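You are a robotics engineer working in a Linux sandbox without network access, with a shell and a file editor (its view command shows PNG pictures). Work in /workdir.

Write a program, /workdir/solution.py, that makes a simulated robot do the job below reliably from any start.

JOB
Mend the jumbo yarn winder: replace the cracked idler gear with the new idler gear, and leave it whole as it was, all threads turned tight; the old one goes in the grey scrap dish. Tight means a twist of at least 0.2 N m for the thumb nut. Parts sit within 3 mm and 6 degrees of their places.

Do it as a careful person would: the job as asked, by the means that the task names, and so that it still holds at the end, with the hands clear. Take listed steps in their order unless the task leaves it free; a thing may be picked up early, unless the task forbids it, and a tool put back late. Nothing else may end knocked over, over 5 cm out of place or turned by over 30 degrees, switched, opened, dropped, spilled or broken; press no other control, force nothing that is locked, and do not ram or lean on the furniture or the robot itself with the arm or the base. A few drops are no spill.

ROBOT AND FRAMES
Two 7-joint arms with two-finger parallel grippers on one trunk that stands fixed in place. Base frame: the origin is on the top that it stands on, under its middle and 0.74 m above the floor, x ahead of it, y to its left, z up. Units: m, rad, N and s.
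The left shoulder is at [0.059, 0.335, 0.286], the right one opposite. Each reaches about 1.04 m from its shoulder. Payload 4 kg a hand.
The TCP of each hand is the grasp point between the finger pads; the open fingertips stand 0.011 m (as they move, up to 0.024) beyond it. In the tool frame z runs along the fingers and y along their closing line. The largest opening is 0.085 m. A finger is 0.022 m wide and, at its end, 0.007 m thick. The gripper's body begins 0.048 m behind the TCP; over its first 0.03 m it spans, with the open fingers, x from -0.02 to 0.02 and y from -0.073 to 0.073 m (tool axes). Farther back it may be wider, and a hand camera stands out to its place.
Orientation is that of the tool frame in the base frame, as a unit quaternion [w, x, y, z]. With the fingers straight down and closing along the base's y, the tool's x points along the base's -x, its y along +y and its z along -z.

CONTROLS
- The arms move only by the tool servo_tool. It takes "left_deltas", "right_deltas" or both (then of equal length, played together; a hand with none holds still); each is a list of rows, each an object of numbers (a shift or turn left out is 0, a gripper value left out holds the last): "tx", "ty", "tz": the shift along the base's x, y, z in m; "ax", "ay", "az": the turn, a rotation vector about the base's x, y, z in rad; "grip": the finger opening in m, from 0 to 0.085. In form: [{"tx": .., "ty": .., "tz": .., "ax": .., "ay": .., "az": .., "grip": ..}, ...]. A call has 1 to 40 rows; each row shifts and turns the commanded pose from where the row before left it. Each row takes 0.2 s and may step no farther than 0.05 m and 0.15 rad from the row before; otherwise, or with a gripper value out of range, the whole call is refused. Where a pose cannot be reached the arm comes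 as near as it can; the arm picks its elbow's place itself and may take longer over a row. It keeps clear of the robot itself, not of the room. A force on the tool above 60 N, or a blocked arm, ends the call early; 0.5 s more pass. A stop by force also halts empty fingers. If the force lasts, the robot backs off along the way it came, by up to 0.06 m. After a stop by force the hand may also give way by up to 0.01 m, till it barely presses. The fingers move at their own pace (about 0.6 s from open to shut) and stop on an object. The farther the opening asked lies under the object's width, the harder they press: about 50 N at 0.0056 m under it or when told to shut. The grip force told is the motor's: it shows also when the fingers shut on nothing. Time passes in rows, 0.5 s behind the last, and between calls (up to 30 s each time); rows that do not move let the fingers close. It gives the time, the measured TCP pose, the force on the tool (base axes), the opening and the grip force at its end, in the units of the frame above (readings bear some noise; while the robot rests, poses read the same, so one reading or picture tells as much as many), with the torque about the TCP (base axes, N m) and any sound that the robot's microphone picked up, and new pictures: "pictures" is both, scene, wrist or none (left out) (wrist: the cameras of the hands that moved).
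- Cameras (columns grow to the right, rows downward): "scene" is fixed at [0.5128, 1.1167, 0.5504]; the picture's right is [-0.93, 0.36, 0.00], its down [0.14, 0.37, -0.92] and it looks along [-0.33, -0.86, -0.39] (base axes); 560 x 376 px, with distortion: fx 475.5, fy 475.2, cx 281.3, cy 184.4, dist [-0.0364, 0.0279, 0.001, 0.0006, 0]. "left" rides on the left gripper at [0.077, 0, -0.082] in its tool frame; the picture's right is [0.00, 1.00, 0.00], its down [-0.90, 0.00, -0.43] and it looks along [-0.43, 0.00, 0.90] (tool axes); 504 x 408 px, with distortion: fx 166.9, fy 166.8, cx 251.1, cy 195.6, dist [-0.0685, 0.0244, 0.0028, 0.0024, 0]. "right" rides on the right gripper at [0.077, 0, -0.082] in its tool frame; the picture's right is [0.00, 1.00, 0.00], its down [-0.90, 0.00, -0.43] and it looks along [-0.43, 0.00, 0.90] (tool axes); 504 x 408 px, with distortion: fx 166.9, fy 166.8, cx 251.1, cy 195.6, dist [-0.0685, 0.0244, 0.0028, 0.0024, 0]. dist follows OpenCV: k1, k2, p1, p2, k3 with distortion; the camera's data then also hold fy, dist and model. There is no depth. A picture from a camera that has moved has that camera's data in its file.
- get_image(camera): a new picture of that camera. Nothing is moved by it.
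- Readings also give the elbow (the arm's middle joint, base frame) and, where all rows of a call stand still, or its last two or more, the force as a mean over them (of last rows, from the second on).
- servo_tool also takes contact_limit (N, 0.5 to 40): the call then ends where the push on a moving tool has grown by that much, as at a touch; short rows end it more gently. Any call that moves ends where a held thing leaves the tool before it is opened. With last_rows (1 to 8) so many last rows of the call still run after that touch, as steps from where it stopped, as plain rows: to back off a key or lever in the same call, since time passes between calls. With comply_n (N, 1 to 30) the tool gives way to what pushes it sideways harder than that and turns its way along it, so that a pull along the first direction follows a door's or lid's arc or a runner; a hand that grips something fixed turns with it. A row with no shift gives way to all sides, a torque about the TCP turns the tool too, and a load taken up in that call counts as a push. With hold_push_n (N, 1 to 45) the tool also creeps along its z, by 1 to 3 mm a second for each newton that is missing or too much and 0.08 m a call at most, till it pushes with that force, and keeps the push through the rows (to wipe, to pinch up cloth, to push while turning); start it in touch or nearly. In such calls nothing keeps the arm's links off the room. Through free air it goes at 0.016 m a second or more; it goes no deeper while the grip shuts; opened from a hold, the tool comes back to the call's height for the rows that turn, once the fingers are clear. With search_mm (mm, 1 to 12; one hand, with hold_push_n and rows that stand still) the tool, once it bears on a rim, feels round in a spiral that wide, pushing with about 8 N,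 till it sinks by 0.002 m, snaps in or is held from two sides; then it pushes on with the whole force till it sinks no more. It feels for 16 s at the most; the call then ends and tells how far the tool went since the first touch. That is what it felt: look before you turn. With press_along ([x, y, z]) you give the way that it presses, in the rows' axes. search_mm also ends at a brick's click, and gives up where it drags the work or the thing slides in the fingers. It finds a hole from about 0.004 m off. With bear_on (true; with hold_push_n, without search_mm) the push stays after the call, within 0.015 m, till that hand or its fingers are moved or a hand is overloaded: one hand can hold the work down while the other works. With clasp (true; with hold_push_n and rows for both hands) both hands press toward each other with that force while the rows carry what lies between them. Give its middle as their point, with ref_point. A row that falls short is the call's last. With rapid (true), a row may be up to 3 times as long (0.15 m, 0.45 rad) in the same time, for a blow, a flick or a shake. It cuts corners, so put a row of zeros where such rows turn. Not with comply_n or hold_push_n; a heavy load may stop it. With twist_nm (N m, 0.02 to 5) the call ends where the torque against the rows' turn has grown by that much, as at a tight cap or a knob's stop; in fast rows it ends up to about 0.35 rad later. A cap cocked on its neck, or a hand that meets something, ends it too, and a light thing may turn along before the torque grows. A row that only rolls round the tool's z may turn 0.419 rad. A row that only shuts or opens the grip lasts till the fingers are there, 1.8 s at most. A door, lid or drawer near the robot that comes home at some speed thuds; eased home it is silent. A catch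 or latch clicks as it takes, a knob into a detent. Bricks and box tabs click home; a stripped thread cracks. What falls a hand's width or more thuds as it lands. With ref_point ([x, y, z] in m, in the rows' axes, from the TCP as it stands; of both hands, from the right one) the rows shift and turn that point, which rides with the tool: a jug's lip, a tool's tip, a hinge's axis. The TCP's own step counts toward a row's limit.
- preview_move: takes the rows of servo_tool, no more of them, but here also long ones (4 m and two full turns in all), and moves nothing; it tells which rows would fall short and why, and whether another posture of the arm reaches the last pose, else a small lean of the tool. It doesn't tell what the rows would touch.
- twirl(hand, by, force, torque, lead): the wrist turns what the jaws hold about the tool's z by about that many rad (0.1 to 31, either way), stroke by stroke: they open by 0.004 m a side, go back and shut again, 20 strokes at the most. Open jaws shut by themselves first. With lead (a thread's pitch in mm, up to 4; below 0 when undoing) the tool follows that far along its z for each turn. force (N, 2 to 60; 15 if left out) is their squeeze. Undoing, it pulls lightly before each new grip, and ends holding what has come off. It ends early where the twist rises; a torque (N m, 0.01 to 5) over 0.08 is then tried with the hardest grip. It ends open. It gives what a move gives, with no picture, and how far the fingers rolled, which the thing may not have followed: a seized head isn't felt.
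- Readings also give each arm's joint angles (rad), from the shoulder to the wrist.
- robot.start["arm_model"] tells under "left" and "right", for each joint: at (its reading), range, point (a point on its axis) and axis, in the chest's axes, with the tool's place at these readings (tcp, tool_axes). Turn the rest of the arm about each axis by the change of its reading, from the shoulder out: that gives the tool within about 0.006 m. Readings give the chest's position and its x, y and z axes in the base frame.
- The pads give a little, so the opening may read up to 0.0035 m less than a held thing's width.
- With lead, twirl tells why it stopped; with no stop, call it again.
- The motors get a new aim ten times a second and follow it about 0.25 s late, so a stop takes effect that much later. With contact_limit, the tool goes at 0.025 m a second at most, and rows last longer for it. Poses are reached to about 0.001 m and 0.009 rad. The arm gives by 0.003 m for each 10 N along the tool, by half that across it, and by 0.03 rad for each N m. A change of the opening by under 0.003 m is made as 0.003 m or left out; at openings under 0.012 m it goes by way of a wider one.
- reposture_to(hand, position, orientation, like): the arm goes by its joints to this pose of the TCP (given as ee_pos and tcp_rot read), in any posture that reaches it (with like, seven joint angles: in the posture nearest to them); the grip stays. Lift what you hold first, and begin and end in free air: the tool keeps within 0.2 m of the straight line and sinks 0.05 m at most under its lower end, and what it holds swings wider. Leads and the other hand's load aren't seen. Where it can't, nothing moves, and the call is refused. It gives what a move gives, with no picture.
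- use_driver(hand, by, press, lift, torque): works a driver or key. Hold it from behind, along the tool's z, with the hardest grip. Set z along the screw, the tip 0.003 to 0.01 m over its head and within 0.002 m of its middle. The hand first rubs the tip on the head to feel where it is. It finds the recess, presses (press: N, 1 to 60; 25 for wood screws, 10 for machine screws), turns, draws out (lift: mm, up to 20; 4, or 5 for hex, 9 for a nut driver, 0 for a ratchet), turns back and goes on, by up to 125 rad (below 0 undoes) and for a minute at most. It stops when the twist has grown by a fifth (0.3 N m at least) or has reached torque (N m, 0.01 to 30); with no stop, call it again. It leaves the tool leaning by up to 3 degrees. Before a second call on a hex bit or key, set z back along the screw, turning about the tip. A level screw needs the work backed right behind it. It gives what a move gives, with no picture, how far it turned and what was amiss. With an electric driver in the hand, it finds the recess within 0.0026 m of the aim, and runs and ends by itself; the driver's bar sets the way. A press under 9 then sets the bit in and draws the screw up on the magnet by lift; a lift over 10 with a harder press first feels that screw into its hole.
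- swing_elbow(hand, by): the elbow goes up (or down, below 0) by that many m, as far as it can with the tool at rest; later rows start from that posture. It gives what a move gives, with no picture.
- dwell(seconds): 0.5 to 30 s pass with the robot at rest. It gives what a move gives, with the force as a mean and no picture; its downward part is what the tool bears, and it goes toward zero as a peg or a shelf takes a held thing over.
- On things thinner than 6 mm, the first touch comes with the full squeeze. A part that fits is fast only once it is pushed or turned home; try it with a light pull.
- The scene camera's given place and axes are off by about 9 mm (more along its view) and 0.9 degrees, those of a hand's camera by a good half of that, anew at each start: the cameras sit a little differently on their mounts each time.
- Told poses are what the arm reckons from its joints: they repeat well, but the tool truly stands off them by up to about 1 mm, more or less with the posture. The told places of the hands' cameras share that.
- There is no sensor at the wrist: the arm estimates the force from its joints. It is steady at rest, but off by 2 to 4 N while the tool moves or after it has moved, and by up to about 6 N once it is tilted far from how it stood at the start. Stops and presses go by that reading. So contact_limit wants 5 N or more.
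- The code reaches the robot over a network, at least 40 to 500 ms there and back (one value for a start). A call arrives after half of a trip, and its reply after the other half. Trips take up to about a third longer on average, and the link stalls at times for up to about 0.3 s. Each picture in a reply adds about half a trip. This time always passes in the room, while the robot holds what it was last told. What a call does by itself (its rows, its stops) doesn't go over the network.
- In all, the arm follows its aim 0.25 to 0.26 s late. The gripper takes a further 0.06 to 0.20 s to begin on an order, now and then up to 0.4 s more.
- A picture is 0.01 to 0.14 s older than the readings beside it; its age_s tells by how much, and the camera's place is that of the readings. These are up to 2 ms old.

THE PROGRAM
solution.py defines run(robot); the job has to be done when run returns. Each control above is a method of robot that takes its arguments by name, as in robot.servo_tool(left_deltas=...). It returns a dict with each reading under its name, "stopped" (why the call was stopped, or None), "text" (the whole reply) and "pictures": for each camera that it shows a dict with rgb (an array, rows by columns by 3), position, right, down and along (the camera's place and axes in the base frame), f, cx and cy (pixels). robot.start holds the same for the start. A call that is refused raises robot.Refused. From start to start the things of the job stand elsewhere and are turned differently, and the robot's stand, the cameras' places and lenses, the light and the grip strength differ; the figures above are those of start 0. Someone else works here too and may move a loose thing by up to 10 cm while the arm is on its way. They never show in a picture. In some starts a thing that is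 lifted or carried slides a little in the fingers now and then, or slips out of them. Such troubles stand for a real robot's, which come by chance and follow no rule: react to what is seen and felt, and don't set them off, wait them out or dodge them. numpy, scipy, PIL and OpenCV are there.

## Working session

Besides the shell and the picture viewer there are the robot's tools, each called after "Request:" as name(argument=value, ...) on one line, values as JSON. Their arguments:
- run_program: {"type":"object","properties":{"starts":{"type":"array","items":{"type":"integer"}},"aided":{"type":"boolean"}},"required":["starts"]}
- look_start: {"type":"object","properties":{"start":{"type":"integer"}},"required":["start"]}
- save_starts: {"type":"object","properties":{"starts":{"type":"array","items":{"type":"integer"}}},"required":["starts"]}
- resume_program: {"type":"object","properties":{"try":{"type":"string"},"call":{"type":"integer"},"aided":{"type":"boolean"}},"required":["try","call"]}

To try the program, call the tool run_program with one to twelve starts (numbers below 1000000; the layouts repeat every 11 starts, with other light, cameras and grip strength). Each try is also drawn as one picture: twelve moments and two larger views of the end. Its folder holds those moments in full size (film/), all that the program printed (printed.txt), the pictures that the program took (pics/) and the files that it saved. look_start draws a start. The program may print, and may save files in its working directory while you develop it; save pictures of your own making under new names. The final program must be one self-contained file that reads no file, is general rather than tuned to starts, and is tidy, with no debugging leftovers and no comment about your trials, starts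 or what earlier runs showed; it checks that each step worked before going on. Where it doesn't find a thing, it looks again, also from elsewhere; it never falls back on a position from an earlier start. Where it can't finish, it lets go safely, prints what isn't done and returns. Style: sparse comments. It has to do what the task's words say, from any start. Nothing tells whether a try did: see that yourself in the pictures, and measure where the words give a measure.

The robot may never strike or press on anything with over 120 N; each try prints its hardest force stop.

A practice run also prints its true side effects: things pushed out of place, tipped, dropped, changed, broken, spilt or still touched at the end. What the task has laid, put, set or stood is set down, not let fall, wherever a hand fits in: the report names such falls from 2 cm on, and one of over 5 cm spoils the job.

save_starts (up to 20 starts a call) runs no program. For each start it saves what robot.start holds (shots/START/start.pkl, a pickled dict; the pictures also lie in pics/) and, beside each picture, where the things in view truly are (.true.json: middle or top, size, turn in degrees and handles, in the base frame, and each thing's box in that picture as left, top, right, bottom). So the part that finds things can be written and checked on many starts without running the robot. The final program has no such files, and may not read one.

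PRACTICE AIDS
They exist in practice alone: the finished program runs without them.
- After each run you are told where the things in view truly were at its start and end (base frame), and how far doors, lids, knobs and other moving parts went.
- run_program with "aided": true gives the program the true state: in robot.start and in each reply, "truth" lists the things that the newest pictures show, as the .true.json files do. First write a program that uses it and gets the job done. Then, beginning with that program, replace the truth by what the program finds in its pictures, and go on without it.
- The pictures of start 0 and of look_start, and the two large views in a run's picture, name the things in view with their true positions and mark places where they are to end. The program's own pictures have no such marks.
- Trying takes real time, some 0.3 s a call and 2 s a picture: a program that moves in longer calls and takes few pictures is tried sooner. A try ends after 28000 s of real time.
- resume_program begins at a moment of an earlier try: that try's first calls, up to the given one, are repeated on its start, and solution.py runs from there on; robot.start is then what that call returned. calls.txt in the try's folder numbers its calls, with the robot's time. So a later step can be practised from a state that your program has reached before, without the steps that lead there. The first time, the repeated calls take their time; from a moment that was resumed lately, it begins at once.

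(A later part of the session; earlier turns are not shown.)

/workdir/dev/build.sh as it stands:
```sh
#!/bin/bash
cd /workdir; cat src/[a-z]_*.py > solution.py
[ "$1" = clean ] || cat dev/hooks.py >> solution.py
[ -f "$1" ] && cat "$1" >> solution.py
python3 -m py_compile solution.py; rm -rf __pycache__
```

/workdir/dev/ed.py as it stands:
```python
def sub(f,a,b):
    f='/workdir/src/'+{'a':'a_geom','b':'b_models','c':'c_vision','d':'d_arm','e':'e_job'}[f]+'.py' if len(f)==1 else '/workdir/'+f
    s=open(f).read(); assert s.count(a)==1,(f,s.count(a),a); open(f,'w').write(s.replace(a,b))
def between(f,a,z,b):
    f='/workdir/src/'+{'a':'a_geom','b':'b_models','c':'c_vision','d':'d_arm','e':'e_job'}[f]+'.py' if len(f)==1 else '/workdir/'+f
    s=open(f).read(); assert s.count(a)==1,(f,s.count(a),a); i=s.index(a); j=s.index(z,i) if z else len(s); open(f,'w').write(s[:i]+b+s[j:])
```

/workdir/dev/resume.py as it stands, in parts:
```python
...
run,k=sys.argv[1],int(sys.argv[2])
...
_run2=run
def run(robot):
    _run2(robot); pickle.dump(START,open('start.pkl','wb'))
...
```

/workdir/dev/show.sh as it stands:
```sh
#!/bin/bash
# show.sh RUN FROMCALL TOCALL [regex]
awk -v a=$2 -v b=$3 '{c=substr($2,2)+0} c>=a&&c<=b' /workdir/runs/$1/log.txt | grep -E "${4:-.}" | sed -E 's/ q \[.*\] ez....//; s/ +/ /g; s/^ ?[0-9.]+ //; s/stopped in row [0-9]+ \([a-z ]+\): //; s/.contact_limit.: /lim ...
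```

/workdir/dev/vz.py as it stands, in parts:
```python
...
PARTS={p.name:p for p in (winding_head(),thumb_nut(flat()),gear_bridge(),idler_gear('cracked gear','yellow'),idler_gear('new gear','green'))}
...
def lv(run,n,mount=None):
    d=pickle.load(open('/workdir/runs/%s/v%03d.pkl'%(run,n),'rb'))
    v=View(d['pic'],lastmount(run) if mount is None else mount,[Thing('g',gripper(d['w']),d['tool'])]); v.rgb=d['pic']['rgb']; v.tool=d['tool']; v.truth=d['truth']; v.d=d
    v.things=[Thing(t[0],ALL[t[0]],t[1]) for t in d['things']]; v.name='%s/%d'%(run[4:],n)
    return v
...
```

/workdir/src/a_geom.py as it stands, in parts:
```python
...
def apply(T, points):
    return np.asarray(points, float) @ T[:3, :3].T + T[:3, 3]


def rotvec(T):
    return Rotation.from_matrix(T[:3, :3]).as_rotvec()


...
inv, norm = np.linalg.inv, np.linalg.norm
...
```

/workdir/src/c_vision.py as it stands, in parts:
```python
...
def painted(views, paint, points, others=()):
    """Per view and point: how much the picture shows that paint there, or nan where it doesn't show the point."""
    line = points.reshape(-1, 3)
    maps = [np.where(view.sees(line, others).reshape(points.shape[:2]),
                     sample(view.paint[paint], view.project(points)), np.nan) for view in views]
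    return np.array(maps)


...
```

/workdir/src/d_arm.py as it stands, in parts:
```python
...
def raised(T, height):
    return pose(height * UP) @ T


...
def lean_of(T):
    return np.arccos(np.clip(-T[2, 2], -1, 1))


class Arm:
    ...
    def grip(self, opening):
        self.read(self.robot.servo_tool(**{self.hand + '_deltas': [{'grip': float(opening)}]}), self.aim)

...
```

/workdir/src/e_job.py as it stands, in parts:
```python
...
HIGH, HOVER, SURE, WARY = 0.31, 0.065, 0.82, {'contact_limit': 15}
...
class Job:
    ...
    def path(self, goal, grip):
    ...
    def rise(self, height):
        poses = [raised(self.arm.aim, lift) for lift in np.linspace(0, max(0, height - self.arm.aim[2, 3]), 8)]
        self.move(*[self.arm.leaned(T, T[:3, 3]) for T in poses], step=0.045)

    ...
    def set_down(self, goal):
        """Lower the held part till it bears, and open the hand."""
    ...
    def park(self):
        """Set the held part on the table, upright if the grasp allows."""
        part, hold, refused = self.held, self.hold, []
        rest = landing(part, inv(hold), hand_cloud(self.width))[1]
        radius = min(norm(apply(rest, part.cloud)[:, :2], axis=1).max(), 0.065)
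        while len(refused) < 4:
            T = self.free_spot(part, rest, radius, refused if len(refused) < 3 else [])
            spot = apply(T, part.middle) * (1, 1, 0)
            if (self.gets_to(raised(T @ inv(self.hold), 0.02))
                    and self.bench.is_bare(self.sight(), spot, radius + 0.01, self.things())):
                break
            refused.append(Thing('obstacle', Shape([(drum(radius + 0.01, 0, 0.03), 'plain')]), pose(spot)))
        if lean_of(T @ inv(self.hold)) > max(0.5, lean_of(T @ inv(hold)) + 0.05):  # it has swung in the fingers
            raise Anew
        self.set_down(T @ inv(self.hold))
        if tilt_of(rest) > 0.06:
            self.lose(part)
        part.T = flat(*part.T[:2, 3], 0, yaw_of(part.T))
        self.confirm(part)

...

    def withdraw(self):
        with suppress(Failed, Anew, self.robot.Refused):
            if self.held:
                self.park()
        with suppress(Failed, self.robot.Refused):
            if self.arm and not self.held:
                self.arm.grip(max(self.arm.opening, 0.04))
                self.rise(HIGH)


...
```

```bash
cd /workdir && cat > dev/_e.py <<'EOF'
from ed import *
sub('e', "        if lean_of(T @ inv(self.hold)) > max(0.5, lean_of(T @ inv(hold)) + 0.05):  # it has swung in the fingers\n",
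"        if norm(rotvec(inv(hold) @ self.hold)[:2]) > 0.1:  # it has swung in the fingers\n")
between('e', "    def withdraw(self):", "def run(robot):", '''    def lower(self):
        """Set the held part down right where it is."""
        self.set_down(raised(self.arm.aim, -apply(self.held.T, self.held.cloud)[:, 2].min()))

    def withdraw(self):
        for release in (self.park, self.park, self.lower):
            with suppress(Failed, Anew, self.robot.Refused):
                if self.held:
                    release()
        with suppress(Failed, self.robot.Refused):
            if self.arm and not self.held:
                self.arm.grip(max(self.arm.opening, 0.04))
                self.rise(HIGH)


''')
EOF
dev/py dev/_e.py; dev/py dev/resume.py 063_start312 22
```

```text
resume 063_start312 call 500
```

Request:
resume_program(try="063_start312", call=500, aided=true)

```text
start 312: the program ran to its end; ended at 1734 s after 305 calls; force stops 0; side effects: none; picture: runs/068_start312/film.png
truly, at the start (base frame, m): crank wheel middle [0.22, 0.45, 0.054], turned 90.0 degrees; spindle gear middle [0.22, 0.583, 0.05], turned 108.0 degrees; idler gear middle [0.352, 0.373, 0.014], turned 50.0 degrees; gear bridge middle [0.22, 0.561, 0.055], turned 90.0 degrees; winding head middle [0.22, 0.584, 0.125], turned 108.0 degrees; axle cap middle [0.22, 0.45, 0.051], turned 90.0 degrees; thumb nut middle [0.27, 0.537, 0.068], turned 90.0 degrees; thumb nut middle [0.17, 0.537, 0.068], turned 90.0 degrees; cracked idler gear middle [0.218, 0.537, 0.035], turned 90.0 degrees; grey scrap dish top [0.274, 0.214, 0.003], turned -145.0 degrees
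truly, at the end (base frame, m): 
Stopped because the thumb nut does not sit as it should. Not done: check the result
t 1732.8 looks 84
```

```bash
cd /workdir && dev/py dev/rec2.py runs/068*; W=170 dev/show.sh 068_start312 507 530 | grep -v check_hold | head -60; tail -12 runs/068_start312/log.txt | cut -c1-200
```

```text
== 068_start312 plan L16 P56 W32 >0 | retry | retry | retry | retry | retry | retry | retry | retry | c582!! insert Anew() | c590!! confirm Anew() | plan L10 P100 W43 >90 | slid | c627!! park Anew() | slid | c631!! park Anew() | slid | c637!! park Anew() | plan L33 P71 W32 >15 | slid | c678!! park Anew() | c745!! confirm Anew() | c804!! inspect Failed('the thumb nut does not sit as it should')
c507 . servo 4 {lim20} (21.8 535.4 84.7 y129.0 t15.7) w32.7 g43 F [0.3, 0.5, -0.7] Tz 0.0 stops so far: 9, the hardest at 72 N
c507 < ease 0.0008782 
c507 < comes_free True 
c507 < pick (18.8 1.5 82.9 y-169.2 t55.5) 
c507 > park 
c507 > free_spot winding head (-3.7 0.1 -0.5 y0.0 t0.0) 0.04886 [] 
c507 < free_spot (58.0 702.8 -0.5 y144.6 t0.0) 
c507 > gets_to (42.2 712.3 103.1 y-24.5 t55.5) 
c507 # carry winding head len 593 top 152 rows 41
c508 . servo 4 (36.1 564.1 86.7 y129.1 t14.9) w32.7 g43 F [0.2, 0.6, -0.3] Tz -0.05 stops so far: 9, the hardest at 72 N
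c509 . servo 4 (36.5 624.1 87.6 y129.1 t13.2) w32.7 g42 F [1.4, 1.2, -0.6] Tz -0.02 stops so far: 9, the hardest at 72 N
c510 . servo 4 (21.0 683.9 87.6 y126.4 t11.4) w32.7 g43 F [1.1, 0.2, -0.3] Tz -0.11 stops so far: 9, the hardest at 72 N
c511 . servo 4 (7.5 698.4 88.4 y103.6 t9.3) w32.7 g42 F [1.0, 1.6, -1.6] Tz 0.05 stops so far: 9, the hardest at 72 N
c512 . servo 4 (6.3 699.4 89.3 y80.8 t7.3) w32.7 g43 F [1.3, 1.0, -0.5] Tz 0.08 stops so far: 9, the hardest at 72 N
c513 . servo 4 (6.2 699.9 93.6 y57.8 t4.9) w32.7 g43 F [1.5, 2.3, -2.3] Tz 0.13 stops so far: 9, the hardest at 72 N
c514 . servo 4 (6.1 700.0 98.0 y34.9 t7.4) w32.7 g43 F [1.6, 2.1, -1.0] Tz 0.09 stops so far: 9, the hardest at 72 N
c515 . servo 4 (6.4 700.3 191.7 y11.9 t17.4) w32.7 g43 F [1.8, 0.7, -1.3] Tz -0.02 stops so far: 9, the hardest at 72 N
c516 . servo 4 (11.2 703.2 237.4 y-11.3 t35.6) w32.7 g42 F [2.0, -0.1, -1.1] Tz -0.12 stops so far: 9, the hardest at 72 N
c517 . servo 6 (42.9 712.8 207.2 y-24.7 t55.3) w32.7 g42 F [-0.4, 0.3, 2.0] Tz 0.0 stops so far: 9, the hardest at 72 N
c518 . swing 0 {'by': 0.25} (42.7 712.8 207.2 y-24.7 t55.3) w32.7 g43 F [2.1, 0.6, -0.1] Tz -0.2 left hand out of reach, approached as far as the arm can: row 1 | stops s
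c519 . servo 3 (42.0 712.3 102.9 y-24.5 t55.4) w32.7 g43 F [1.1, -1.8, 2.4] Tz 0.21 stops so far: 9, the hardest at 72 N
c520 . swing 0 {'by': 0.25} (42.0 712.0 102.9 y-24.7 t55.3) w32.7 g42 F [1.3, 0.2, 1.6] Tz -0.05 left hand out of reach, approached as far as the arm can: row 1 | stops s
c520 < gets_to True 
c520 > sight 
c521 look 2 (42.1 712.3 102.8 y-24.6 t55.3)
c521 fit winding head [v2] (57.6 703.0 19.2 y144.5 t0.2) -> (58.0 702.7 19.0 y144.5 t0.1) share 1.00 
c521 search 289 0.67 (59.7 702.2 20.2 y144.7 t5.8)
c521 fit winding head [v2] (59.7 702.2 20.2 y144.7 t5.8) -> (60.2 701.6 18.7 y144.7 t5.9) share 1.00 
c521 < sight v2 hold [-58.4 -0.9 62.8][ 5.7296 -57.2958 -5.7296]
c521 > set_down (42.2 712.4 83.3 y-24.5 t55.3) 
c522 . servo 1 (42.0 712.0 102.8 y-24.7 t55.5) w32.7 g43 F [1.3, 0.2, 1.5] Tz -0.05 stops so far: 9, the hardest at 72 N
c522 > ease (42.2 712.4 75.3 y-24.5 t55.3) 0.002 6 
c523 . servo 14 {lim6} (41.8 712.1 92.2 y-24.7 t55.3) w32.7 g42 F [-0.1, 0.7, 2.4] Tz -0.08 stops so far: 9, the hardest at 72 N | the force on the tool changed by as muc
c523 < ease 0.0169 
c523 > ease (42.2 712.4 75.3 y-24.5 t55.3) 0.002 8 
c524 . servo 9 {lim8} (41.0 712.8 88.9 y-24.7 t55.3) w32.7 g43 F [1.7, 0.0, 1.8] Tz -0.05 stops so far: 9, the hardest at 72 N | the force on the tool changed by as much 
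c524 < ease 0.01365 
c524 > let_go 
c525 . servo 1 (41.8 712.0 88.8 y-24.7 t55.3) w44.8 g0 F [1.7, 0.7, 0.7] Tz -0.16 stops so far: 9, the hardest at 72 N
c526 . servo 8 (42.1 712.1 153.9 y-24.7 t55.3) w44.8 g0 F [0.9, 0.7, -0.8] Tz -0.2 stops so far: 9, the hardest at 72 N
c526 > confirm winding head 
c527 look 3 (41.9 712.6 153.7 y-24.6 t55.3)
c527 > is_there winding head [v3] 
c527 fit winding head [v3] (56.8 703.2 0.0 y144.5 t0.0) -> (56.5 703.2 0.0 y144.3 t0.0) share 0.55 
c527 < is_there True 
c527 > keep_track v3 winding head 
c527 fit scrap dish [v3] (267.7 215.5 0.0 y35.0 t0.0) -> (271.2 218.6 0.0 y35.2 t0.0) share 0.77 
c527 > attempt fit_head 
c527 # step 23 call 527
c527 > fit_head 
c527 > look_down [0.2195 0.5834 0. ] 0.12 -0.8 
c527 > gets_to (183.2 576.4 125.0 y11.0 t0.0) 0.085 
c528 . servo 7 (62.7 691.4 163.4 y-17.2 t24.2) w84.7 g0 F [2.4, 0.1, -0.2] Tz -0.12 stops so far: 9, the hardest at 72 N
c529 . servo 5 (107.2 649.7 159.5 y-5.3 t2.4) w84.7 g0 F [0.1, 1.5, 0.7] Tz 0.06 stops so far: 9, the hardest at 72 N
c530 . servo 4 (150.7 607.5 190.6 y4.6 t0.3) w84.7 g0 F [2.3, 0.6, 0.7] Tz 0.06 stops so far: 9, the hardest at 72 N
1732.8 c804     < sits True 
1732.8 c804     > sits gear bridge [v80,v81,v82,v83] 0.3 0.005 
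1732.8 c804       fit gear bridge [v80,v81,v82,v83] (219.5 536.7 49.7 y89.9 t0.0) -> (219.6 536.8 49.5 y90.3 t0.2) share 0.86  
1732.8 c804     < sits True 
1732.8 c804     > sits thumb nut [v80,v81,v82,v83] 0.3 0.005 
1732.8 c804       fit thumb nut [v80,v81,v82,v83] (269.6 536.9 60.0 y90.1 t0.0) -> (268.5 537.3 59.4 y90.1 t0.2) share 0.25  
1732.8 c804     < sits False 
1732.8 c804     !! inspect Failed('the thumb nut does not sit as it should')
1732.8 c804   !! attempt Failed('the thumb nut does not sit as it should')
1732.8 c804 > withdraw 
1732.8 c804 end NoneType: None
```

View /workdir/runs/068_start312/film.png

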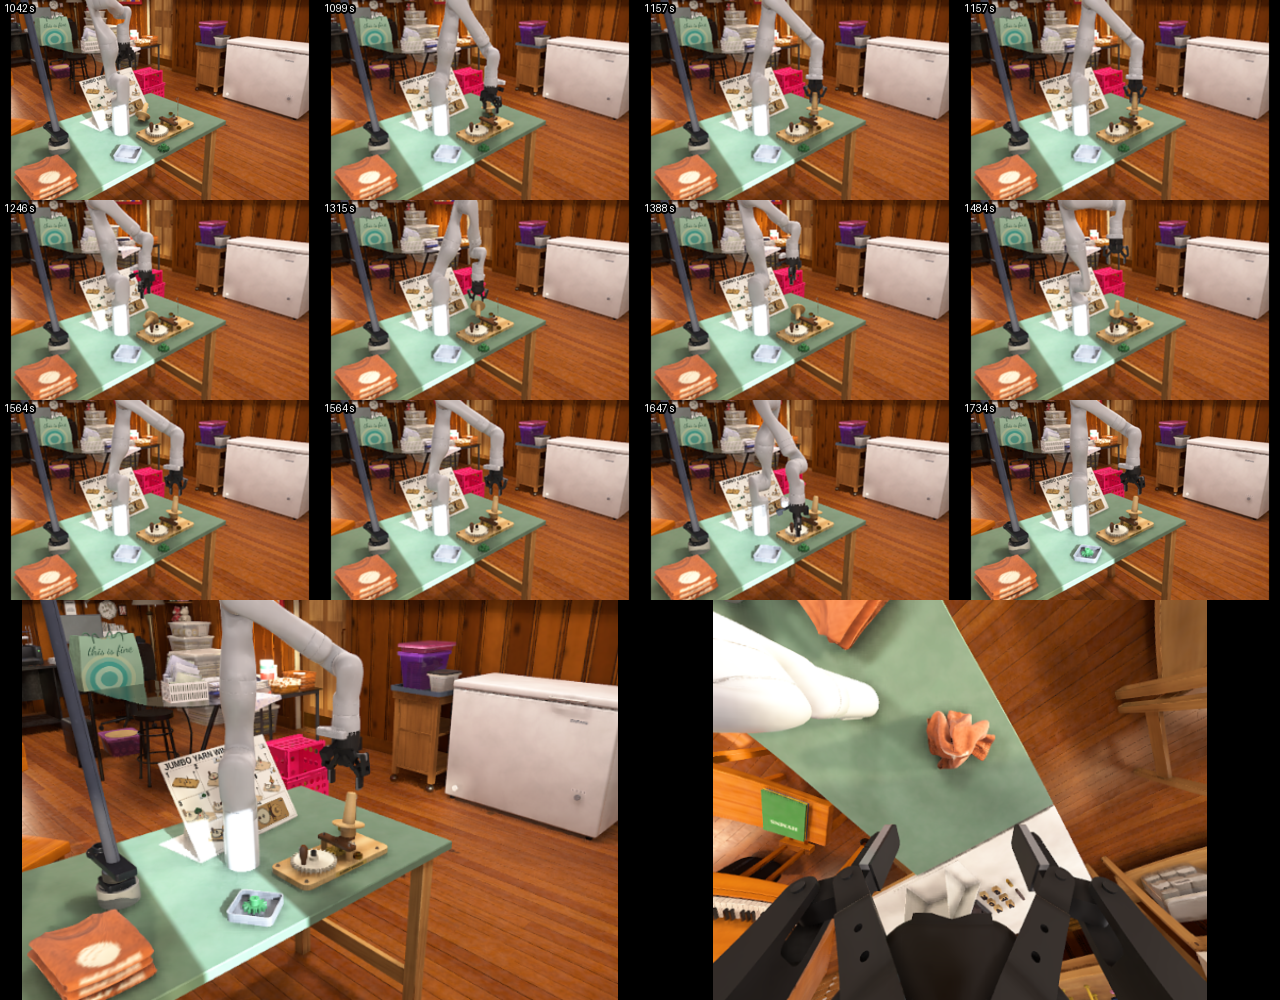

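```bash
cd /workdir && cat src/c_vision.py
```

```text
# ---------------------------------------------------------------- pictures

def sample(image, uv, how=cv2.INTER_LINEAR):
    uv = np.asarray(uv, np.float32)
    rows = uv.reshape(-1, uv.shape[-2], 2)
    return cv2.remap(image, rows, None, how).reshape(uv.shape[:-1] + image.shape[2:])


class View:
    """A picture with its camera; mount is the shared correction of where that camera sits."""

    def __init__(self, picture, mount, blockers=()):
        axes = np.stack([picture['right'], picture['down'], picture['along']], 1)
        self.told = pose(picture['position'], Rotation.from_matrix(axes).as_rotvec())
        self.mount, self.blockers = mount, list(blockers)
        self.focal = np.array([picture['f'], picture['fy']])
        self.centre = np.array([picture['cx'], picture['cy']])
        self.dist = picture['dist']
        rgb = cv2.GaussianBlur(picture['rgb'].astype(np.float32), (0, 0), 0.7)
        self.size = np.array(rgb.shape[1::-1])
        r, g, b = cv2.split(rgb)
        light = (r + g + b) / 3
        bands = cv2.merge([light, 2 * (r - g), 1.5 * (b - g)])
        level = cv2.GaussianBlur(light, (0, 0), 3)[..., None] + 40
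        self.slopes = [cv2.Scharr(bands, -1, dx, 1 - dx) / 32 / level for dx in (1, 0)]
        log = np.log(rgb + 4)
        tone = np.dstack([log[..., 0] - log[..., 1], log[..., 2] - log[..., 1], log[..., 1]])
        green = (np.abs(tone[..., :2] - PAINTS['table'][0][:2]) < 0.13).all(-1)
        if green.sum() > 1000:
            tone += np.float32(PAINTS['table'][0] - np.median(tone[green], 0))
        self.tone = tone
        odds = {name: np.exp(-0.5 * (((tone - mean) / spread) ** 2).sum(-1)) / np.sqrt(np.prod(spread))
                for name, (mean, spread) in PAINTS.items()}
        total = sum(odds.values()) + 0.1
        self.paint = {name: np.float32(o / total) for name, o in odds.items()}
        self.paint['grey'] += self.paint['dark']
        white = max(g.max(), 220)  # sunlight bleaches things to this
        blown = np.float32(g > white - 17)
        self.paint['wood'] = np.maximum(self.paint['wood'], np.clip((r - white + 30) / 10, 0, 1))
        self.paint['bare'] = np.maximum(self.paint['table'] > 0.3, blown)
        self.paint['tinted'] = np.maximum(self.paint['table'], (np.abs(tone[..., :2] + (0.1, 0.38)) < 0.25).all(-1))
        self.paint['glare'] = cv2.dilate(cv2.erode(blown, np.ones((19, 19))), np.ones((27, 27)))
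        self.hollow = np.clip((1 - (light + 2) / (np.float32(cv2.medianBlur(np.uint8(light), 11)) + 2)) / 0.3, 0, 1)

    def camera(self, nudge=np.zeros(6)):
        return self.told @ pose(*np.split(self.mount + nudge, 2))

    def project(self, points, camera=None):
        p = apply(inv(self.camera() if camera is None else camera), points)
        x, y = np.moveaxis(np.clip(p[..., :2] / np.maximum(p[..., 2:], 1e-3), -9, 9), -1, 0)
        k1, k2, p1, p2, k3 = self.dist
        r = x * x + y * y
        gain = 1 + r * (k1 + r * (k2 + r * k3))
        return np.stack([x * gain + 2 * p1 * x * y + p2 * (r + 2 * x * x),
                         y * gain + p1 * (r + 2 * y * y) + 2 * p2 * x * y], -1) * self.focal + self.centre

    def sees(self, points, others=(), margin=0.001):
        eye, uv = self.camera()[:3, 3], self.project(points)
        clear = ((uv > 4) & (uv < self.size - 5)).all(-1)
        for thing in self.blockers + list(others):
            back = inv(thing.T)
            hit, enter = thing.shape.crossings(apply(back, eye), apply(back, points[clear]), margin)
            clear[clear] = ~(hit & (enter < 1)).any(1)
        return clear

    def single_out(self, paint, things):
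        """Mark as 'new' what neither the table nor these things explain, and let that stand for the paint."""
        solids = [(apply(thing.T, points), own) for thing in things for points, own in thing.shape.solids]
        names, back = ['table', *sorted({own for _, own in solids})], inv(self.camera())
        drawn = np.zeros(self.tone.shape[:2], np.uint8)
        for points, own in sorted(solids, key=lambda solid: solid[0][:, 2].max()):
            if (apply(back, points)[:, 2] > 0.01).all():
                cv2.fillConvexPoly(drawn, cv2.convexHull(self.project(points).astype(np.int32)), names.index(own))
        known, alike = np.zeros((2, *drawn.shape), np.float32)
        plain = {'table': np.maximum(self.paint['table'], self.paint['bare'] * self.paint['glare']), 'plain': 1}
        for k in np.unique(drawn):
            near = cv2.dilate(np.uint8(drawn == k), np.ones((5, 5)))
            off = (((self.tone - np.median(self.tone[drawn == k], 0)) / (0.2, 0.3, 1.0)) ** 2).sum(-1)
            known = np.maximum(known, np.float32(near * plain.get(names[k], np.clip(1.5 - off / 2, 0, 1))))
            alike += near * (names[k] == paint)
        own = np.clip(2 * self.paint[paint] - 0.4, 0, 1)
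        self.paint['new'], self.paint[paint] = np.maximum(1 - known, own - alike), np.maximum(1 - known, own)

    def outline(self, shape, T, others=(), spacing=2.5):
        """The rim points of a shape that should show as edges: points (its frame), normals (picture), paints."""
        eye = self.camera()[:3, 3]
        pixel = norm(T[:3, 3] - eye) / self.focal[0]
        points, out, owner = shape.silhouette(apply(inv(T), eye), spacing * pixel)
        world, paints = apply(T, points), shape.paints[owner]
        keep = self.sees(world) & (paints != 'plain')
        for other, place in [(shape, T)] + [(t.shape, t.T) for t in others]:
            back, k = inv(place), np.flatnonzero(keep)
            hit, enter = other.crossings(apply(back, eye), apply(back, world[k]), 0.0008)
            hides = (1 - enter) * norm(world[k] - eye, axis=1)[:, None] > 0.002
            if place is T:
                hides |= shape.paints == paints[k, None]
                hides[np.arange(len(k)), owner[k]] = False
            keep[k] = ~(hit & hides).any(1)
        points, out, world = points[keep], out[keep] @ T[:3, :3].T, world[keep]
        uv = self.project(world)
        along = unit(self.project(world + 1e-4 * np.cross(out, unit(world - eye))) - uv)
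        normal = along[:, ::-1] * (1, -1)
        normal *= np.sign(((self.project(world + 1e-4 * out) - uv) * normal).sum(1))[:, None]
        return points, normal, paints[keep]

    def edges(self, uv, normal, paints, gap=2.0):
        """At uv (..., n, 2): the slope across each rim, and how far its paint lies inside and not outside."""
        slope = sum(sample(s, uv, cv2.INTER_CUBIC) * normal[:, k, None] for k, s in enumerate(self.slopes))
        step = np.zeros(uv.shape[:-1])
        for name in set(paints):
            k = paints == name
            inside, outside = (sample(self.paint[name], uv[..., k, :] + s * normal[k]) for s in (-gap, gap))
            step[..., k] = inside - outside
        return norm(slope, axis=-1), step

    def match(self, thing, others, reach):
        points, normal, paints = self.outline(thing.shape, thing.T, others)
        if len(points) < 5:
            return None
        uv = self.project(apply(thing.T, points))
        offsets = np.arange(-reach - 0.5, reach + 0.6, 0.5)
        slope, step = self.edges(uv + offsets[:, None, None] * normal, normal, paints)
        peak = (slope[1:-1] >= slope[:-2]) & (slope[1:-1] > slope[2:])
        worth = (slope / (slope + 0.04) * (0.3 + 0.7 * np.maximum(step, 0)))[1:-1] * peak
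        best = (worth * np.exp(-0.5 * (offsets[1:-1, None] / reach) ** 2)).argmax(0)
        k = np.arange(len(points))
        a, b, c = (slope[best + j, k] for j in range(3))
        offset = offsets[best + 1] + 0.25 * np.clip((a - c) / np.minimum(a - 2 * b + c, -1e-9), -1, 1)
        return points, uv + offset[:, None] * normal, normal, worth[best, k]


def fit(things, views, slack, others=(), reaches=(4, 3, 2, 1.5), frame=None, calibrate=False):
    """Move things as one (and the camera's mount) till their rims lie on edges; gives the share of rim that does.

    slack is how far they are expected to be off, along and about the axes of frame."""
    frame = things[0].T if frame is None else frame
    local = [inv(frame) @ thing.T for thing in things]
    slack = np.r_[slack, MOUNT_SLACK * calibrate]
    free, x, share = np.flatnonzero(slack), np.zeros(12), 0.0
    mount = views[0].mount

    def misses(x):
        T = frame @ pose(x[:3], x[3:6])
        return np.concatenate([((view.project(apply(T @ own, points), view.camera(x[6:])) - edge) * normal).sum(1)
                               for view, own, points, edge, normal, _ in found])

    for reach in reaches:
        found = [(view, own, *match) for view in views for thing, own in zip(things, local)
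                 if (match := view.match(thing, [t for t in (*things, *others) if t is not thing], reach))]
        if not found:
            return 0.0
        worth = np.concatenate([match[-1] for match in found])
        slopes = np.stack([(misses(x + 1e-5 * np.eye(12)[k]) - misses(x)) / 1e-5 for k in free], 1)
        for scale in (1.0, 0.6, 0.4, 0.3):
            miss = misses(x)
            weight = worth / (1 + (miss / (scale * reach)) ** 2) ** 2
            prior = (x + np.r_[np.zeros(6), mount])[free] / slack[free] ** 2
            x[free] -= np.linalg.solve(slopes.T * weight @ slopes + np.diag(slack[free] ** -2),
                                       slopes.T @ (weight * miss) + prior)
        share = np.mean(np.minimum(worth / 0.3, 1) * (np.abs(misses(x)) < 1))
        for thing, own in zip(things, local):
            thing.T = frame @ pose(x[:3], x[3:6]) @ own
        mount += x[6:]
        x[6:] = 0
    return share


def cells(x0, x1, y0, y1, pitch):
    return np.stack(np.meshgrid(np.arange(x0, x1, pitch), np.arange(y0, y1, pitch), [0.0], indexing='ij'), -1)[:, :, 0]


def painted(views, paint, points, others=()):
    """Per view and point: how much the picture shows that paint there, or nan where it doesn't show the point."""
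    line = points.reshape(-1, 3)
    maps = [np.where(view.sees(line, others).reshape(points.shape[:2]),
                     sample(view.paint[paint], view.project(points)), np.nan) for view in views]
    return np.array(maps)


def over_views(maps):
    return np.nansum(maps, 0) / (np.isfinite(maps).sum(0) + 0.5)


def peaks(worths):
    """In a stack of maps: the layers, rows and columns that stand out from their surroundings, the highest first."""
    worth = np.max(worths, 0)
    spots = np.argwhere((worth >= cv2.dilate(worth, np.ones((7, 7)))) & (worth > 0.02))
    return [(np.argmax(worths[:, i, j]), i, j) for i, j in sorted(spots, key=lambda spot: -worth[tuple(spot)])]


def patches(views, paint, radius, heights, centre, span, others=()):
    """The places at these heights where a patch of that paint and size is seen, the plainest first."""
    pitch = max(radius / 5, 0.004)
    grid, worths = cells(centre[0] - span, centre[0] + span, centre[1] - span, centre[1] + span, pitch), []
    for height in heights:
        mean = over_views(painted(views, paint, grid + height * UP, others))
        worths.append(np.subtract(*(cv2.GaussianBlur(mean, (0, 0), blur * radius / pitch) for blur in (0.6, 1.5))))
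    return [grid[i, j] + heights[k] * UP for k, i, j in peaks(np.array(worths))]


def plates(views):
    """Where and how turned a rim like that of the winder's base shows against the table, each after its worth."""
    pitch, yaws = 0.01, np.arange(18) * np.pi / 18
    grid = cells(-0.6, 1.2, -1.1, 1.1, pitch)
    wood, bare, table = (painted(views, paint, grid + 0.012 * UP) for paint in ('wood', 'bare', 'table'))
    inside, outside = over_views(wood * (1 - 0.7 * bare)), over_views(table)
    rim, out, _ = Shape(BASE).silhouette(10 * UP, 2 * pitch)
    pairs = np.stack([rim - 0.015 * out, rim + 0.015 * out], 1) - BASE_MIDDLE
    worths = np.array([np.mean([np.roll(inside, -a, (0, 1)) * np.roll(outside, -b, (0, 1))
                                for a, b in (apply(flat(yaw=yaw), pairs)[..., :2] / pitch).round().astype(int)], 0)
                       for yaw in yaws])
    return [(worths[k, i, j], flat(*grid[i, j], yaws[k])) for k, i, j in peaks(worths)]


def ranked(shape, views, guesses, shifts, others, gap):
    """Each guessed pose at its best shift, with how well its rims match there; the best first."""
    found = []
    for T in guesses:
        total, count = np.zeros(len(shifts)), 10.0
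        for view in views:
            points, normal, paints = view.outline(shape, T, others, spacing=1.5 * gap)
            if len(points) > 4:
                uv = view.project(apply(T, points) + shifts[:, None])
                slope, step = view.edges(uv, normal, paints, gap)
                total += (0.7 * step + 0.3 * slope / (slope + 0.04)).sum(1)
                count += len(points)
        found.append((total.max() / count, pose(shifts[total.argmax()]) @ T))
    return best_first(found)


def search(shape, views, guesses, others=(), span=0.012, gap=2.0):
    """The best of the guessed poses, each shifted about on the table, and how well its rims match."""
    shifts = cells(-span, span * 1.01, -span, span * 1.01, span / 4).reshape(-1, 3)
    return best_of([(0.0, None), *ranked(shape, views, guesses, shifts, others, gap)])


def winders(views):
    """The poses in which the winder may stand, each after its worth; the best first."""
    found = []
    for (worth, plate), half in product(plates(views)[:8], (0, np.pi)):
        guesses = [plate @ flat(yaw=half + yaw) @ pose(-BASE_MIDDLE) for yaw in np.linspace(-0.1, 0.1, 5)]
        score, T = search(SKETCH, views, guesses, span=0.024, gap=4)
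        if score and worth + score > 0.4:
            found.append((worth + score, T))
    return best_first(found)


def turns(spot, folds, step, rest=np.eye(4)):
    return [flat(*spot[:2], 0, yaw) @ rest for yaw in np.arange(0, 2 * np.pi / folds - 1e-6, step)]


def cube(span, count):
    return np.stack(np.meshgrid(*[np.linspace(-span, span, count)] * 3), -1).reshape(-1, 3)


def tumbles(count):
    """Turns spread evenly over all the ways to lie."""
    k = np.arange(count) + 0.5
    angles = np.stack([2.399963 * k, np.arccos(1 - 2 * k / count), 2.602581 * k], 1)
    return [pose(turn=turn) for turn in Rotation.from_euler('ZYZ', angles).as_rotvec()]


def likeness(part, views, others):
    """What speaks for a part's pose besides its rims: it shows there, rests on something, and its bore is dark."""
    points = apply(part.T, part.cloud)
    gap = min(points[:, 2].min(), *(thing.shape.distance(apply(inv(thing.T), points)) for thing in others))
    shown = painted(views, part.paint, points[None], others)
    dark = []
    for view in views if part.folds > 1 else ():
        for z, out in ((0.0, -0.002), (part.height, 0.002)):
            if view.sees(apply(part.T, [(0, 0, z + out)]), [part, *others])[0]:
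                dark += list(sample(view.hollow, view.project(apply(part.T, [(0, 0, z)]))))
    is_twin = any(norm(thing.centre() - part.centre()) < 0.01 for thing in others if thing.shape is part.shape)
    return (0.15 * np.mean(dark or 0) - 30 * max(0, abs(gap) - 0.0015) - is_twin
            - max(0, 0.65 - np.nansum(shown) / (np.isfinite(shown).sum() + 0.2 * len(points))))


def any_pose(part, views, spot, others):
    """The pose, however tilted, in which a part near that spot suits the pictures best, after how well it does."""
    def about(point, turns):
        return [pose(point) @ T @ pose(-part.middle) for T in turns]

    def refined(guesses, slack=ANY_WAY, bonus=0.0):
        trial = part.at(ranked(part.shape, views, guesses, cube(gap * pixel, 5), (), 2.0)[0][1])
        share = fit([trial], views, slack, others, (gap + 1, gap, 3, 2, 1.5), trial.T @ pose(part.middle))
        return share + likeness(trial, views, others) + bonus, trial.T

    pixel = np.mean([norm(spot - view.told[:3, 3]) / view.focal[0] for view in views])
    gap, axis = max(2.0, part.size / 10 / pixel), part.waists[0][0]
    spins = [axis @ T @ inv(axis) for T in turns((0, 0), part.folds, 1 / part.folds if part.is_round else 7)]
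    over = axis @ UPSIDE_DOWN @ inv(axis)
    guesses = about(spot, tumbles(200 if part.is_round else 800))
    starts = ranked(part.rough, views, guesses, cube(0.004 + 0.35 * part.size, 7), (), gap)[:8]
    best = best_of(refined([T @ spin for spin in spins]) for _, T in starts)
    levels = [about(apply(best[1], part.middle), turns((0, 0), part.folds, part.fine_turn, side))
              for side in (np.eye(4), UPSIDE_DOWN)]
    score, T = best_of([best, refined([best[1] @ over @ spin for spin in spins]),
                        *(refined(guesses, LEVEL, 0.1) for guesses in levels)])
    return score, T @ over if not part.is_round and tilt_of(T) > np.pi / 2 else T
```

```bash
cd /workdir && W=170 dev/show.sh 068_start312 743 790 'any_pose|!!|is_there|locate|fit ' | head -40; grep -n "class Part" -A45 src/b_models.py | head -90
```

```text
c744 fit scrap dish [v64] (267.7 215.5 0.0 y35.4 t0.0) -> (268.6 215.1 0.0 y35.1 t0.0) share 0.50 
c744 fit scrap dish [v64] (269.9 213.3 0.0 y35.4 t0.0) -> (268.6 215.1 -0.0 y35.1 t0.0) share 0.50 
c745 > is_there cracked gear [v65] 
c745 fit cracked gear [v65] (268.9 216.6 3.0 y93.6 t0.0) -> (267.8 215.4 3.0 y94.2 t0.0) share 0.09 
c745 < is_there False 
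c745 !! confirm Anew()
c745 !! inspect Anew()
c746 > locate cracked gear 
c760 # any_pose cracked gear [v66,v67,v68,v69] [ 0.2892 -0.0832 0.01 ] 0.51 [ 0.3 -0.083 0.0101] tilt 0 
c760 # any_pose cracked gear [v66,v67,v68,v69] [ 0.1436 -0.0832 0.01 ] 0.25 [ 0.1441 -0.078 0.0018] tilt 0 
c760 # any_pose cracked gear [v66,v67,v68,v69] [0.3532 0.3709 0.01 ] 0.94 [0.3519 0.3743 0.0083] tilt 0 
c760 # any_pose cracked gear [v66,v67,v68,v69] [-0.0311 0.4641 0.055 ] -0.16 [-0.0217 0.4576 0.0558] tilt 56 
c760 # any_pose cracked gear [v66,v67,v68,v69] [0.0388 0.4117 0.1 ] -1.70 [0.0213 0.418 0.1036] tilt 87 
c760 # any_pose cracked gear [v66,v67,v68,v69] [0.0155 0.4757 0.1 ] -1.00 [-0.0049 0.4548 0.0804] tilt 116 
c760 # any_pose cracked gear [v66,v67,v68,v69] [0.2689 0.2168 0.05 ] -1.14 [0.2643 0.2404 0.0668] tilt 180 
c771 # any_pose cracked gear [v70,v71,v72,v73] [0.3519 0.3743 0.0083] 1.06 [0.3515 0.373 0.0099] tilt 0 
c771 > is_there cracked gear [v70,v71,v72,v73] 
c771 fit cracked gear [v70,v71,v72,v73] (351.4 373.0 0.0 y22.1 t0.0) -> (351.4 373.0 -0.1 y22.1 t0.0) share 0.81 
c771 < is_there True 
c774 > is_there cracked gear [v74] 
c774 fit cracked gear [v74] (351.4 373.0 -0.1 y-171.7 t0.0) -> (351.0 373.0 -0.1 y-171.7 t0.0) share 0.62 
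c774 < is_there True 
c778 fit cracked gear [v75] (350.8 372.8 0.5 y-171.6 t0.2) -> (351.8 372.8 0.5 y-172.3 t0.2) share 0.62 
c782 fit cracked gear [v76] (268.5 215.2 41.6 y151.3 t0.2) -> (269.0 215.1 41.6 y151.6 t0.2) share 0.81 
c782 fit cracked gear [v76] (268.7 215.1 38.8 y151.3 t5.9) -> (269.2 214.9 39.7 y152.1 t5.6) share 0.79 
c783 fit scrap dish [v77] (268.6 215.1 0.0 y35.4 t0.0) -> (267.4 216.7 -0.0 y35.0 t0.0) share 0.58 
c783 fit scrap dish [v77] (267.9 218.5 0.0 y35.4 t0.0) -> (267.4 216.7 -0.0 y35.0 t0.0) share 0.58 
c788 fit scrap dish [v78] (267.4 216.7 0.0 y35.4 t0.0) -> (267.5 216.4 -0.0 y35.0 t0.0) share 0.55 
c788 fit scrap dish [v78] (271.0 216.7 0.0 y31.5 t0.0) -> (267.5 216.4 -0.0 y35.0 t0.0) share 0.55 
c789 > is_there cracked gear [v79] 
c789 fit cracked gear [v79] (267.2 216.1 3.0 y151.6 t0.0) -> (266.2 217.0 3.0 y151.9 t0.0) share 0.81 
c789 < is_there True 
c789 fit scrap dish [v79] (267.5 216.4 -0.0 y35.0 t0.0) -> (267.4 216.5 -0.0 y35.1 t0.0) share 0.53 
```

```bash
cd /workdir && cat src/b_models.py | tail -n +1 | head -150; cat dev/vz.py
```

```text
# ---------------------------------------------------------------- the winder, about its idler pin, x toward the spindle

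# Mean and spread of log(red / green), log(blue / green) and log(green), with the table as the reference.
PAINTS = {name: np.float32(tone) for name, tone in {
    'table': ((-0.12, -0.28, 4.9), (0.05, 0.055, 0.6)),
    'green': ((-0.65, -0.55, 4.6), (0.22, 0.2, 0.6)),
    'white': ((0.03, -0.12, 5.4), (0.04, 0.08, 0.3)),
    'grey': ((0.07, -0.06, 4.8), (0.045, 0.05, 0.4)),
    'wood': ((0.24, -0.5, 5.15), (0.08, 0.15, 0.35)),
    'brown': ((0.45, -0.35, 4.25), (0.14, 0.12, 0.4)),
    'brass': ((0.35, -1.1, 4.3), (0.18, 0.35, 0.5)),
    'yellow': ((0.15, -1.1, 5.0), (0.08, 0.3, 0.4)),
    'dark': ((0.1, -0.12, 3.9), (0.1, 0.12, 0.45)),
}.items()}
ANY_WAY, LEVEL = (0.01, 0.01, 0.01, 0.3, 0.3, 0.3), (0.01, 0.01, 0.01, 0, 0, 0.3)
ON_TABLE, ON_SEAT = (0.01, 0.01, 0.0005, 0, 0, 0.2), (0.0006, 0.0006, 0.0005, 0, 0, 0.2)
ANY_PLACE, MOUNT_SLACK = (0.01, 0.01, 0, 0, 0, 0.05), np.array([0.004] * 3 + [0.008] * 3)

STUDS = (-0.05, 0.05)
BASE = [(slab(-0.1816, 0.148, -0.0747, 0.0747, 0.0015, 0.0176, 0.02), 'wood')]
BASE_MIDDLE = BASE[0][0].mean(0) * (1, 1, 0)
FRAME = Shape(BASE + [(drum(0.0054, 0.0176, 0.0202, x, y, sides=12), 'dark')
                      for x in (-0.165, 0.1082) for y in (-0.058, 0.058)]
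              + [(drum(0.0093, 0.0176, 0.05, 0, y), 'wood') for y in STUDS]
              + [(drum(0.003, 0.05, 0.068, 0, y, sides=8), 'plain') for y in STUDS]
              + [(drum(0.0103, 0.0176, 0.0205), 'dark'), (drum(0.004, 0.02, 0.059, sides=8), 'plain'),
                 (drum(0.004, 0.018, 0.155, 0.13, 0.05, top=0.008, sides=8), 'plain')])
CRANK = Shape(cog(30, 0.0546, 0.063, 0.022, 0.034, 'white')
              + [(drum(0.0075, 0.0446, 0.0584), 'dark'), (drum(0.011, 0.035, 0.087, -0.042, sides=8), 'plain')])
SPINDLE = Shape(cog(10, 0.015, 0.0232, 0.022, 0.034, 'white')
                + [(drum(0.01, 0.035, 0.063, top=0.008), 'plain'),
                   (slab(-0.005, 0.005, -0.005, 0.005, 0.063, 0.079), 'plain')])
BRIDGE = Shape([(slab(-0.0147, 0.0147, -0.0638, 0.0638, 0.0003, 0.0102, 0.006), 'brown'),
                (slab(0, 0.0632, -0.0147, 0.0147, 0.0003, 0.0102, 0.006), 'brown')])
NUT = Shape([(drum(0.0129, 0.007, 0.016), 'brass'), (drum(0.008, 0, 0.007), 'brass')])
CONE = pose((0.0007, 0, 0.0324), (0, 0.2, 0))
HEAD = Shape([(drum(0.0217, 0.0005, 0.03), 'wood'), (apply(CONE, drum(0.0468, 0, 0.0035, sides=40)), 'wood'),
              (apply(CONE, drum(0.0183, 0.0035, 0.0893, top=0.0132)), 'wood')])
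DISH_FLOOR, DISH_BLOCK = 0.003, slab(-0.055, 0.055, -0.055, 0.055, 0, 0.022, 0.012)
DISH_WALLS = slab(0.052, 0.055, -0.044, 0.044, 0, 0.022), DISH_BLOCK[(DISH_BLOCK[:, :2] > 0.042).all(1)]
DISH = Shape([(apply(flat(yaw=k * np.pi / 2), wall), 'grey') for wall in DISH_WALLS for k in range(4)]
             + [(DISH_BLOCK * (0.96, 0.96, DISH_FLOOR / 0.022), 'grey')])

CRANK_SEAT, SPINDLE_SEAT = flat(-0.0866), flat(0.0466, yaw=np.pi / 10)
GEAR_SEAT, BRIDGE_SEAT, HEAD_SEAT = flat(z=0.021), flat(z=0.05), SPINDLE_SEAT @ flat(z=0.063)
NUT_SEATS = [flat(0, y, 0.06) for y in STUDS]


def joined(*placed):
    return Shape([(apply(T, points), paint) for shape, T in placed for points, paint in shape.solids])


SKETCH = joined((Shape(BASE), flat()), (Shape([(drum(0.059, 0.021, 0.035), 'white')]), CRANK_SEAT),
                (BRIDGE, BRIDGE_SEAT), (HEAD, HEAD_SEAT))


def winding_head():
    waists = [(CONE @ flat(z=0.045), 0.032), (CONE @ flat(z=0.07), 0.029), (flat(z=0.014), 0.0434)]
    return Part('winding head', HEAD, HEAD_SEAT, 1, (0.0155, 0, 0.087), 0.0325, 0.016, waists)


def thumb_nut(seat):
    waists = [(flat(z=0.0115), 0.027), (flat(z=0.008) @ END_TO_END, 0.016)]
    return Part('thumb nut', NUT, seat, 16, (0, 0, 0.0275), 0.027, 0.008, waists)


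def gear_bridge():
    waists = [(flat(x, y, 0.0052, np.pi / 2 * (y != 0)), 0.03) for x, y in ((0.034, 0), (0, 0.036), (0, -0.036))]
    return Part('gear bridge', BRIDGE, BRIDGE_SEAT, 1, (0.031, 0, 0.0255), 0.03, 0.029, waists, is_round=False)


def idler_gear(name, paint):
    hub = [(drum(0.0114, 0.01, 0.0285), paint)]
    shape, rough = cog(13, 0.021, 0.0291, 0.0014, 0.012, paint), [(drum(0.026, 0.0014, 0.012), paint)]
    waists = [(flat(z=0.0067), 0.0575), (flat(z=0.021), 0.0236), (flat(z=0.0143) @ END_TO_END, 0.0285)]
    return Part(name, Shape(shape + hub), GEAR_SEAT, 13, (0, 0, 0.041), 0.0236, 0.038, waists, Shape(rough + hub))


def fingertip(opening):
    return np.interp(opening, (0.018, 0.04, 0.06, 0.085), (0.0244, 0.0226, 0.0191, 0.0109))


def gripper(opening):
    tip, y = fingertip(opening), opening / 2
    finger = np.vstack([slab(-0.0115, 0.0115, y, y + 0.008, tip - 0.001, tip),
                        slab(-0.0115, 0.0115, y, y + 0.015, tip - 0.038, tip - 0.018)])
    link = np.vstack([slab(-0.015, 0.015, y, y + 0.022, tip - 0.05, tip - 0.036),
                      slab(-0.021, 0.021, 0.012, 0.073, -0.09, -0.055)])
    body = np.vstack([slab(-0.02, 0.02, -0.04, 0.04, -0.06, -0.048), drum(0.04, -0.12, -0.08, sides=12)])
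    return Shape([(points * (1, side, 1), 'dark') for points in (finger, link) for side in (1, -1)] + [(body, 'dark')])


def hand_cloud(opening):
    camera = slab(0.055, 0.108, -0.022, 0.022, -0.12, -0.068)
    return Shape(gripper(opening).solids + [(camera, 'dark'), (drum(0.06, -0.3, -0.13, sides=12), 'white')]).cloud()
import pickle,sys,time,glob,os
sys.path.insert(0,'/workdir/dev')
for f in sorted(glob.glob('/workdir/src/[a-z]_*.py')): exec(compile(open(f).read(),f,'exec'))
def toolT(p,q): return pose(p,Rotation.from_quat(np.roll(q,-1)).as_rotvec())
def startviews(s):
    d=pickle.load(open(f'/workdir/shots/{s}/start.pkl','rb')); V={}
    for c,p in d['pictures'].items():
        V[c]=View(p,np.zeros(6),[] if c=='scene' else [Thing('g',gripper(.085),toolT(d[c+'_ee_pos'],d[c+'_tcp_rot']))]); V[c].rgb=p['rgb']
    return d,V
def loadv(f,mount):
    d=pickle.load(open('/workdir/runs/'+f+'.pkl','rb')); T=np.eye(4); T[:3,:3]=d['R']; T[:3,3]=d['p']
    v=View(d['pic'],mount,[Thing('g',gripper(d['w']),T)]); v.rgb=d['pic']['rgb']; v.tool=T; v.name=f; v.truth=d['truth']; return v
def overlay(v,things,others=(),sc=3,crop=None,hand=False,around=None,label=None):
    im=cv2.resize(v.rgb[:,:,::-1],None,fx=sc,fy=sc,interpolation=cv2.INTER_CUBIC)
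    def dot(uv,c):
        for p in uv:
            if np.abs(p).max()<2000: cv2.circle(im,tuple(np.round(((p+.5)*sc-.5)*16).astype(int).tolist()),14,c,-1,cv2.LINE_AA,4)
    for t in things:
        P,n,_=v.outline(t.shape,t.T,[o for o in list(things)+list(others) if o is not t])
        if len(P): dot(v.project(apply(t.T,P)),(255,0,255))
    for b in v.blockers if hand else []:
        P,_,_=b.shape.silhouette(apply(inv(b.T),v.camera()[:3,3]),.002); dot(v.project(apply(b.T,P)),(255,255,0))
    if around:
        c=v.project(apply(things[0].T,things[0].shape.corners.mean(0))); c=np.clip(c,around,v.size-around).astype(int); crop=(c[0]-around,c[1]-around,c[0]+around,c[1]+around)
    if crop: im=im[int(crop[1]*sc):int(crop[3]*sc),int(crop[0]*sc):int(crop[2]*sc)].copy()
    if label: cv2.putText(im,label,(3,13),0,.45,(0,255,255),1)
    return im
def grid(ims,cols,out='/tmp/m.png'):
    h=max(i.shape[0] for i in ims); w=max(i.shape[1] for i in ims)
    ims=[cv2.copyMakeBorder(i,0,h-i.shape[0],0,w-i.shape[1],0) for i in ims]
    while len(ims)%cols: ims.append(ims[0]*0)
    cv2.imwrite(out,np.vstack([np.hstack(ims[i:i+cols]) for i in range(0,len(ims),cols)]))
PARTS={p.name:p for p in (winding_head(),thumb_nut(flat()),gear_bridge(),idler_gear('cracked gear','yellow'),idler_gear('new gear','green'))}
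OLD_GEAR,NEW_GEAR=PARTS['cracked gear'].shape,PARTS['new gear'].shape
NAMES={'cracked gear':'cracked idler gear','new gear':'idler gear'}
ALL={'frame':FRAME,'crank':CRANK,'spindle':SPINDLE,'scrap dish':DISH,'winding head':HEAD,'thumb nut':NUT,'gear bridge':BRIDGE,'cracked gear':OLD_GEAR,'new gear':NEW_GEAR}
def lastmount(run):
    return pickle.load(open(sorted(glob.glob('/workdir/runs/%s/v*.pkl'%run))[-1],'rb'))['mount']
def lv(run,n,mount=None):
    d=pickle.load(open('/workdir/runs/%s/v%03d.pkl'%(run,n),'rb'))
    v=View(d['pic'],lastmount(run) if mount is None else mount,[Thing('g',gripper(d['w']),d['tool'])]); v.rgb=d['pic']['rgb']; v.tool=d['tool']; v.truth=d['truth']; v.d=d
    v.things=[Thing(t[0],ALL[t[0]],t[1]) for t in d['things']]; v.name='%s/%d'%(run[4:],n)
    return v
def true_of(v,name,near):
    c=[x for x in v.truth if x['name']==name and 'centre' in x]
    return min(c,key=lambda x:norm(np.array(x['centre'])-near)) if c else None
```

```bash
cd /workdir && cat > dev/_t.py <<'EOF'
from vz import *
rows=[]
for r in sorted(glob.glob('/workdir/runs/0[3-6]*')):
    run=os.path.basename(r)
    if not os.path.exists(r+'/v012.pkl') or not os.path.exists(r+'/ck00.pkl'): continue
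    try:
        vs=[lv(run,n) for n in (0,1,2,3)]; th=lv(run,8).things
    except Exception as e: continue
    g=[t for t in th if t.name=='new gear']
    if not g: continue
    g=g[0]; pts=apply(g.T,PARTS['new gear'].cloud)[None]
    a=[np.nanmean(painted(vs,p,pts)) for p in('green','yellow')]
    last=sorted(glob.glob(r+'/v*.pkl'))[-1]; v=lv(run,int(last[-7:-4]))
    o=[t for t in v.things if t.name=='cracked gear']
    b=[np.nanmean(painted([v],p,apply(o[0].T,PARTS['new gear'].cloud)[None])) for p in('yellow','green')] if o else [np.nan]*2
    rows.append(a+b)
rows=np.array(rows); print(len(rows)); print(np.nanpercentile(rows,[0,5,50,95,100],axis=0).round(2))
EOF
time dev/py dev/_t.py 2>&1 | tail
```

```text
/workdir/dev/_t.py:15: RuntimeWarning: Mean of empty slice
  b=[np.nanmean(painted([v],p,apply(o[0].T,PARTS['new gear'].cloud)[None])) for p in('yellow','green')] if o else [np.nan]*2
89
[[0.48 0.   0.02 0.  ]
 [0.62 0.   0.06 0.  ]
 [0.87 0.   0.4  0.  ]
 [0.9  0.   0.45 0.  ]
 [0.92 0.01 0.47 0.08]]
real	0m42.298s
user	0m40.514s
sys	0m0.636s
```

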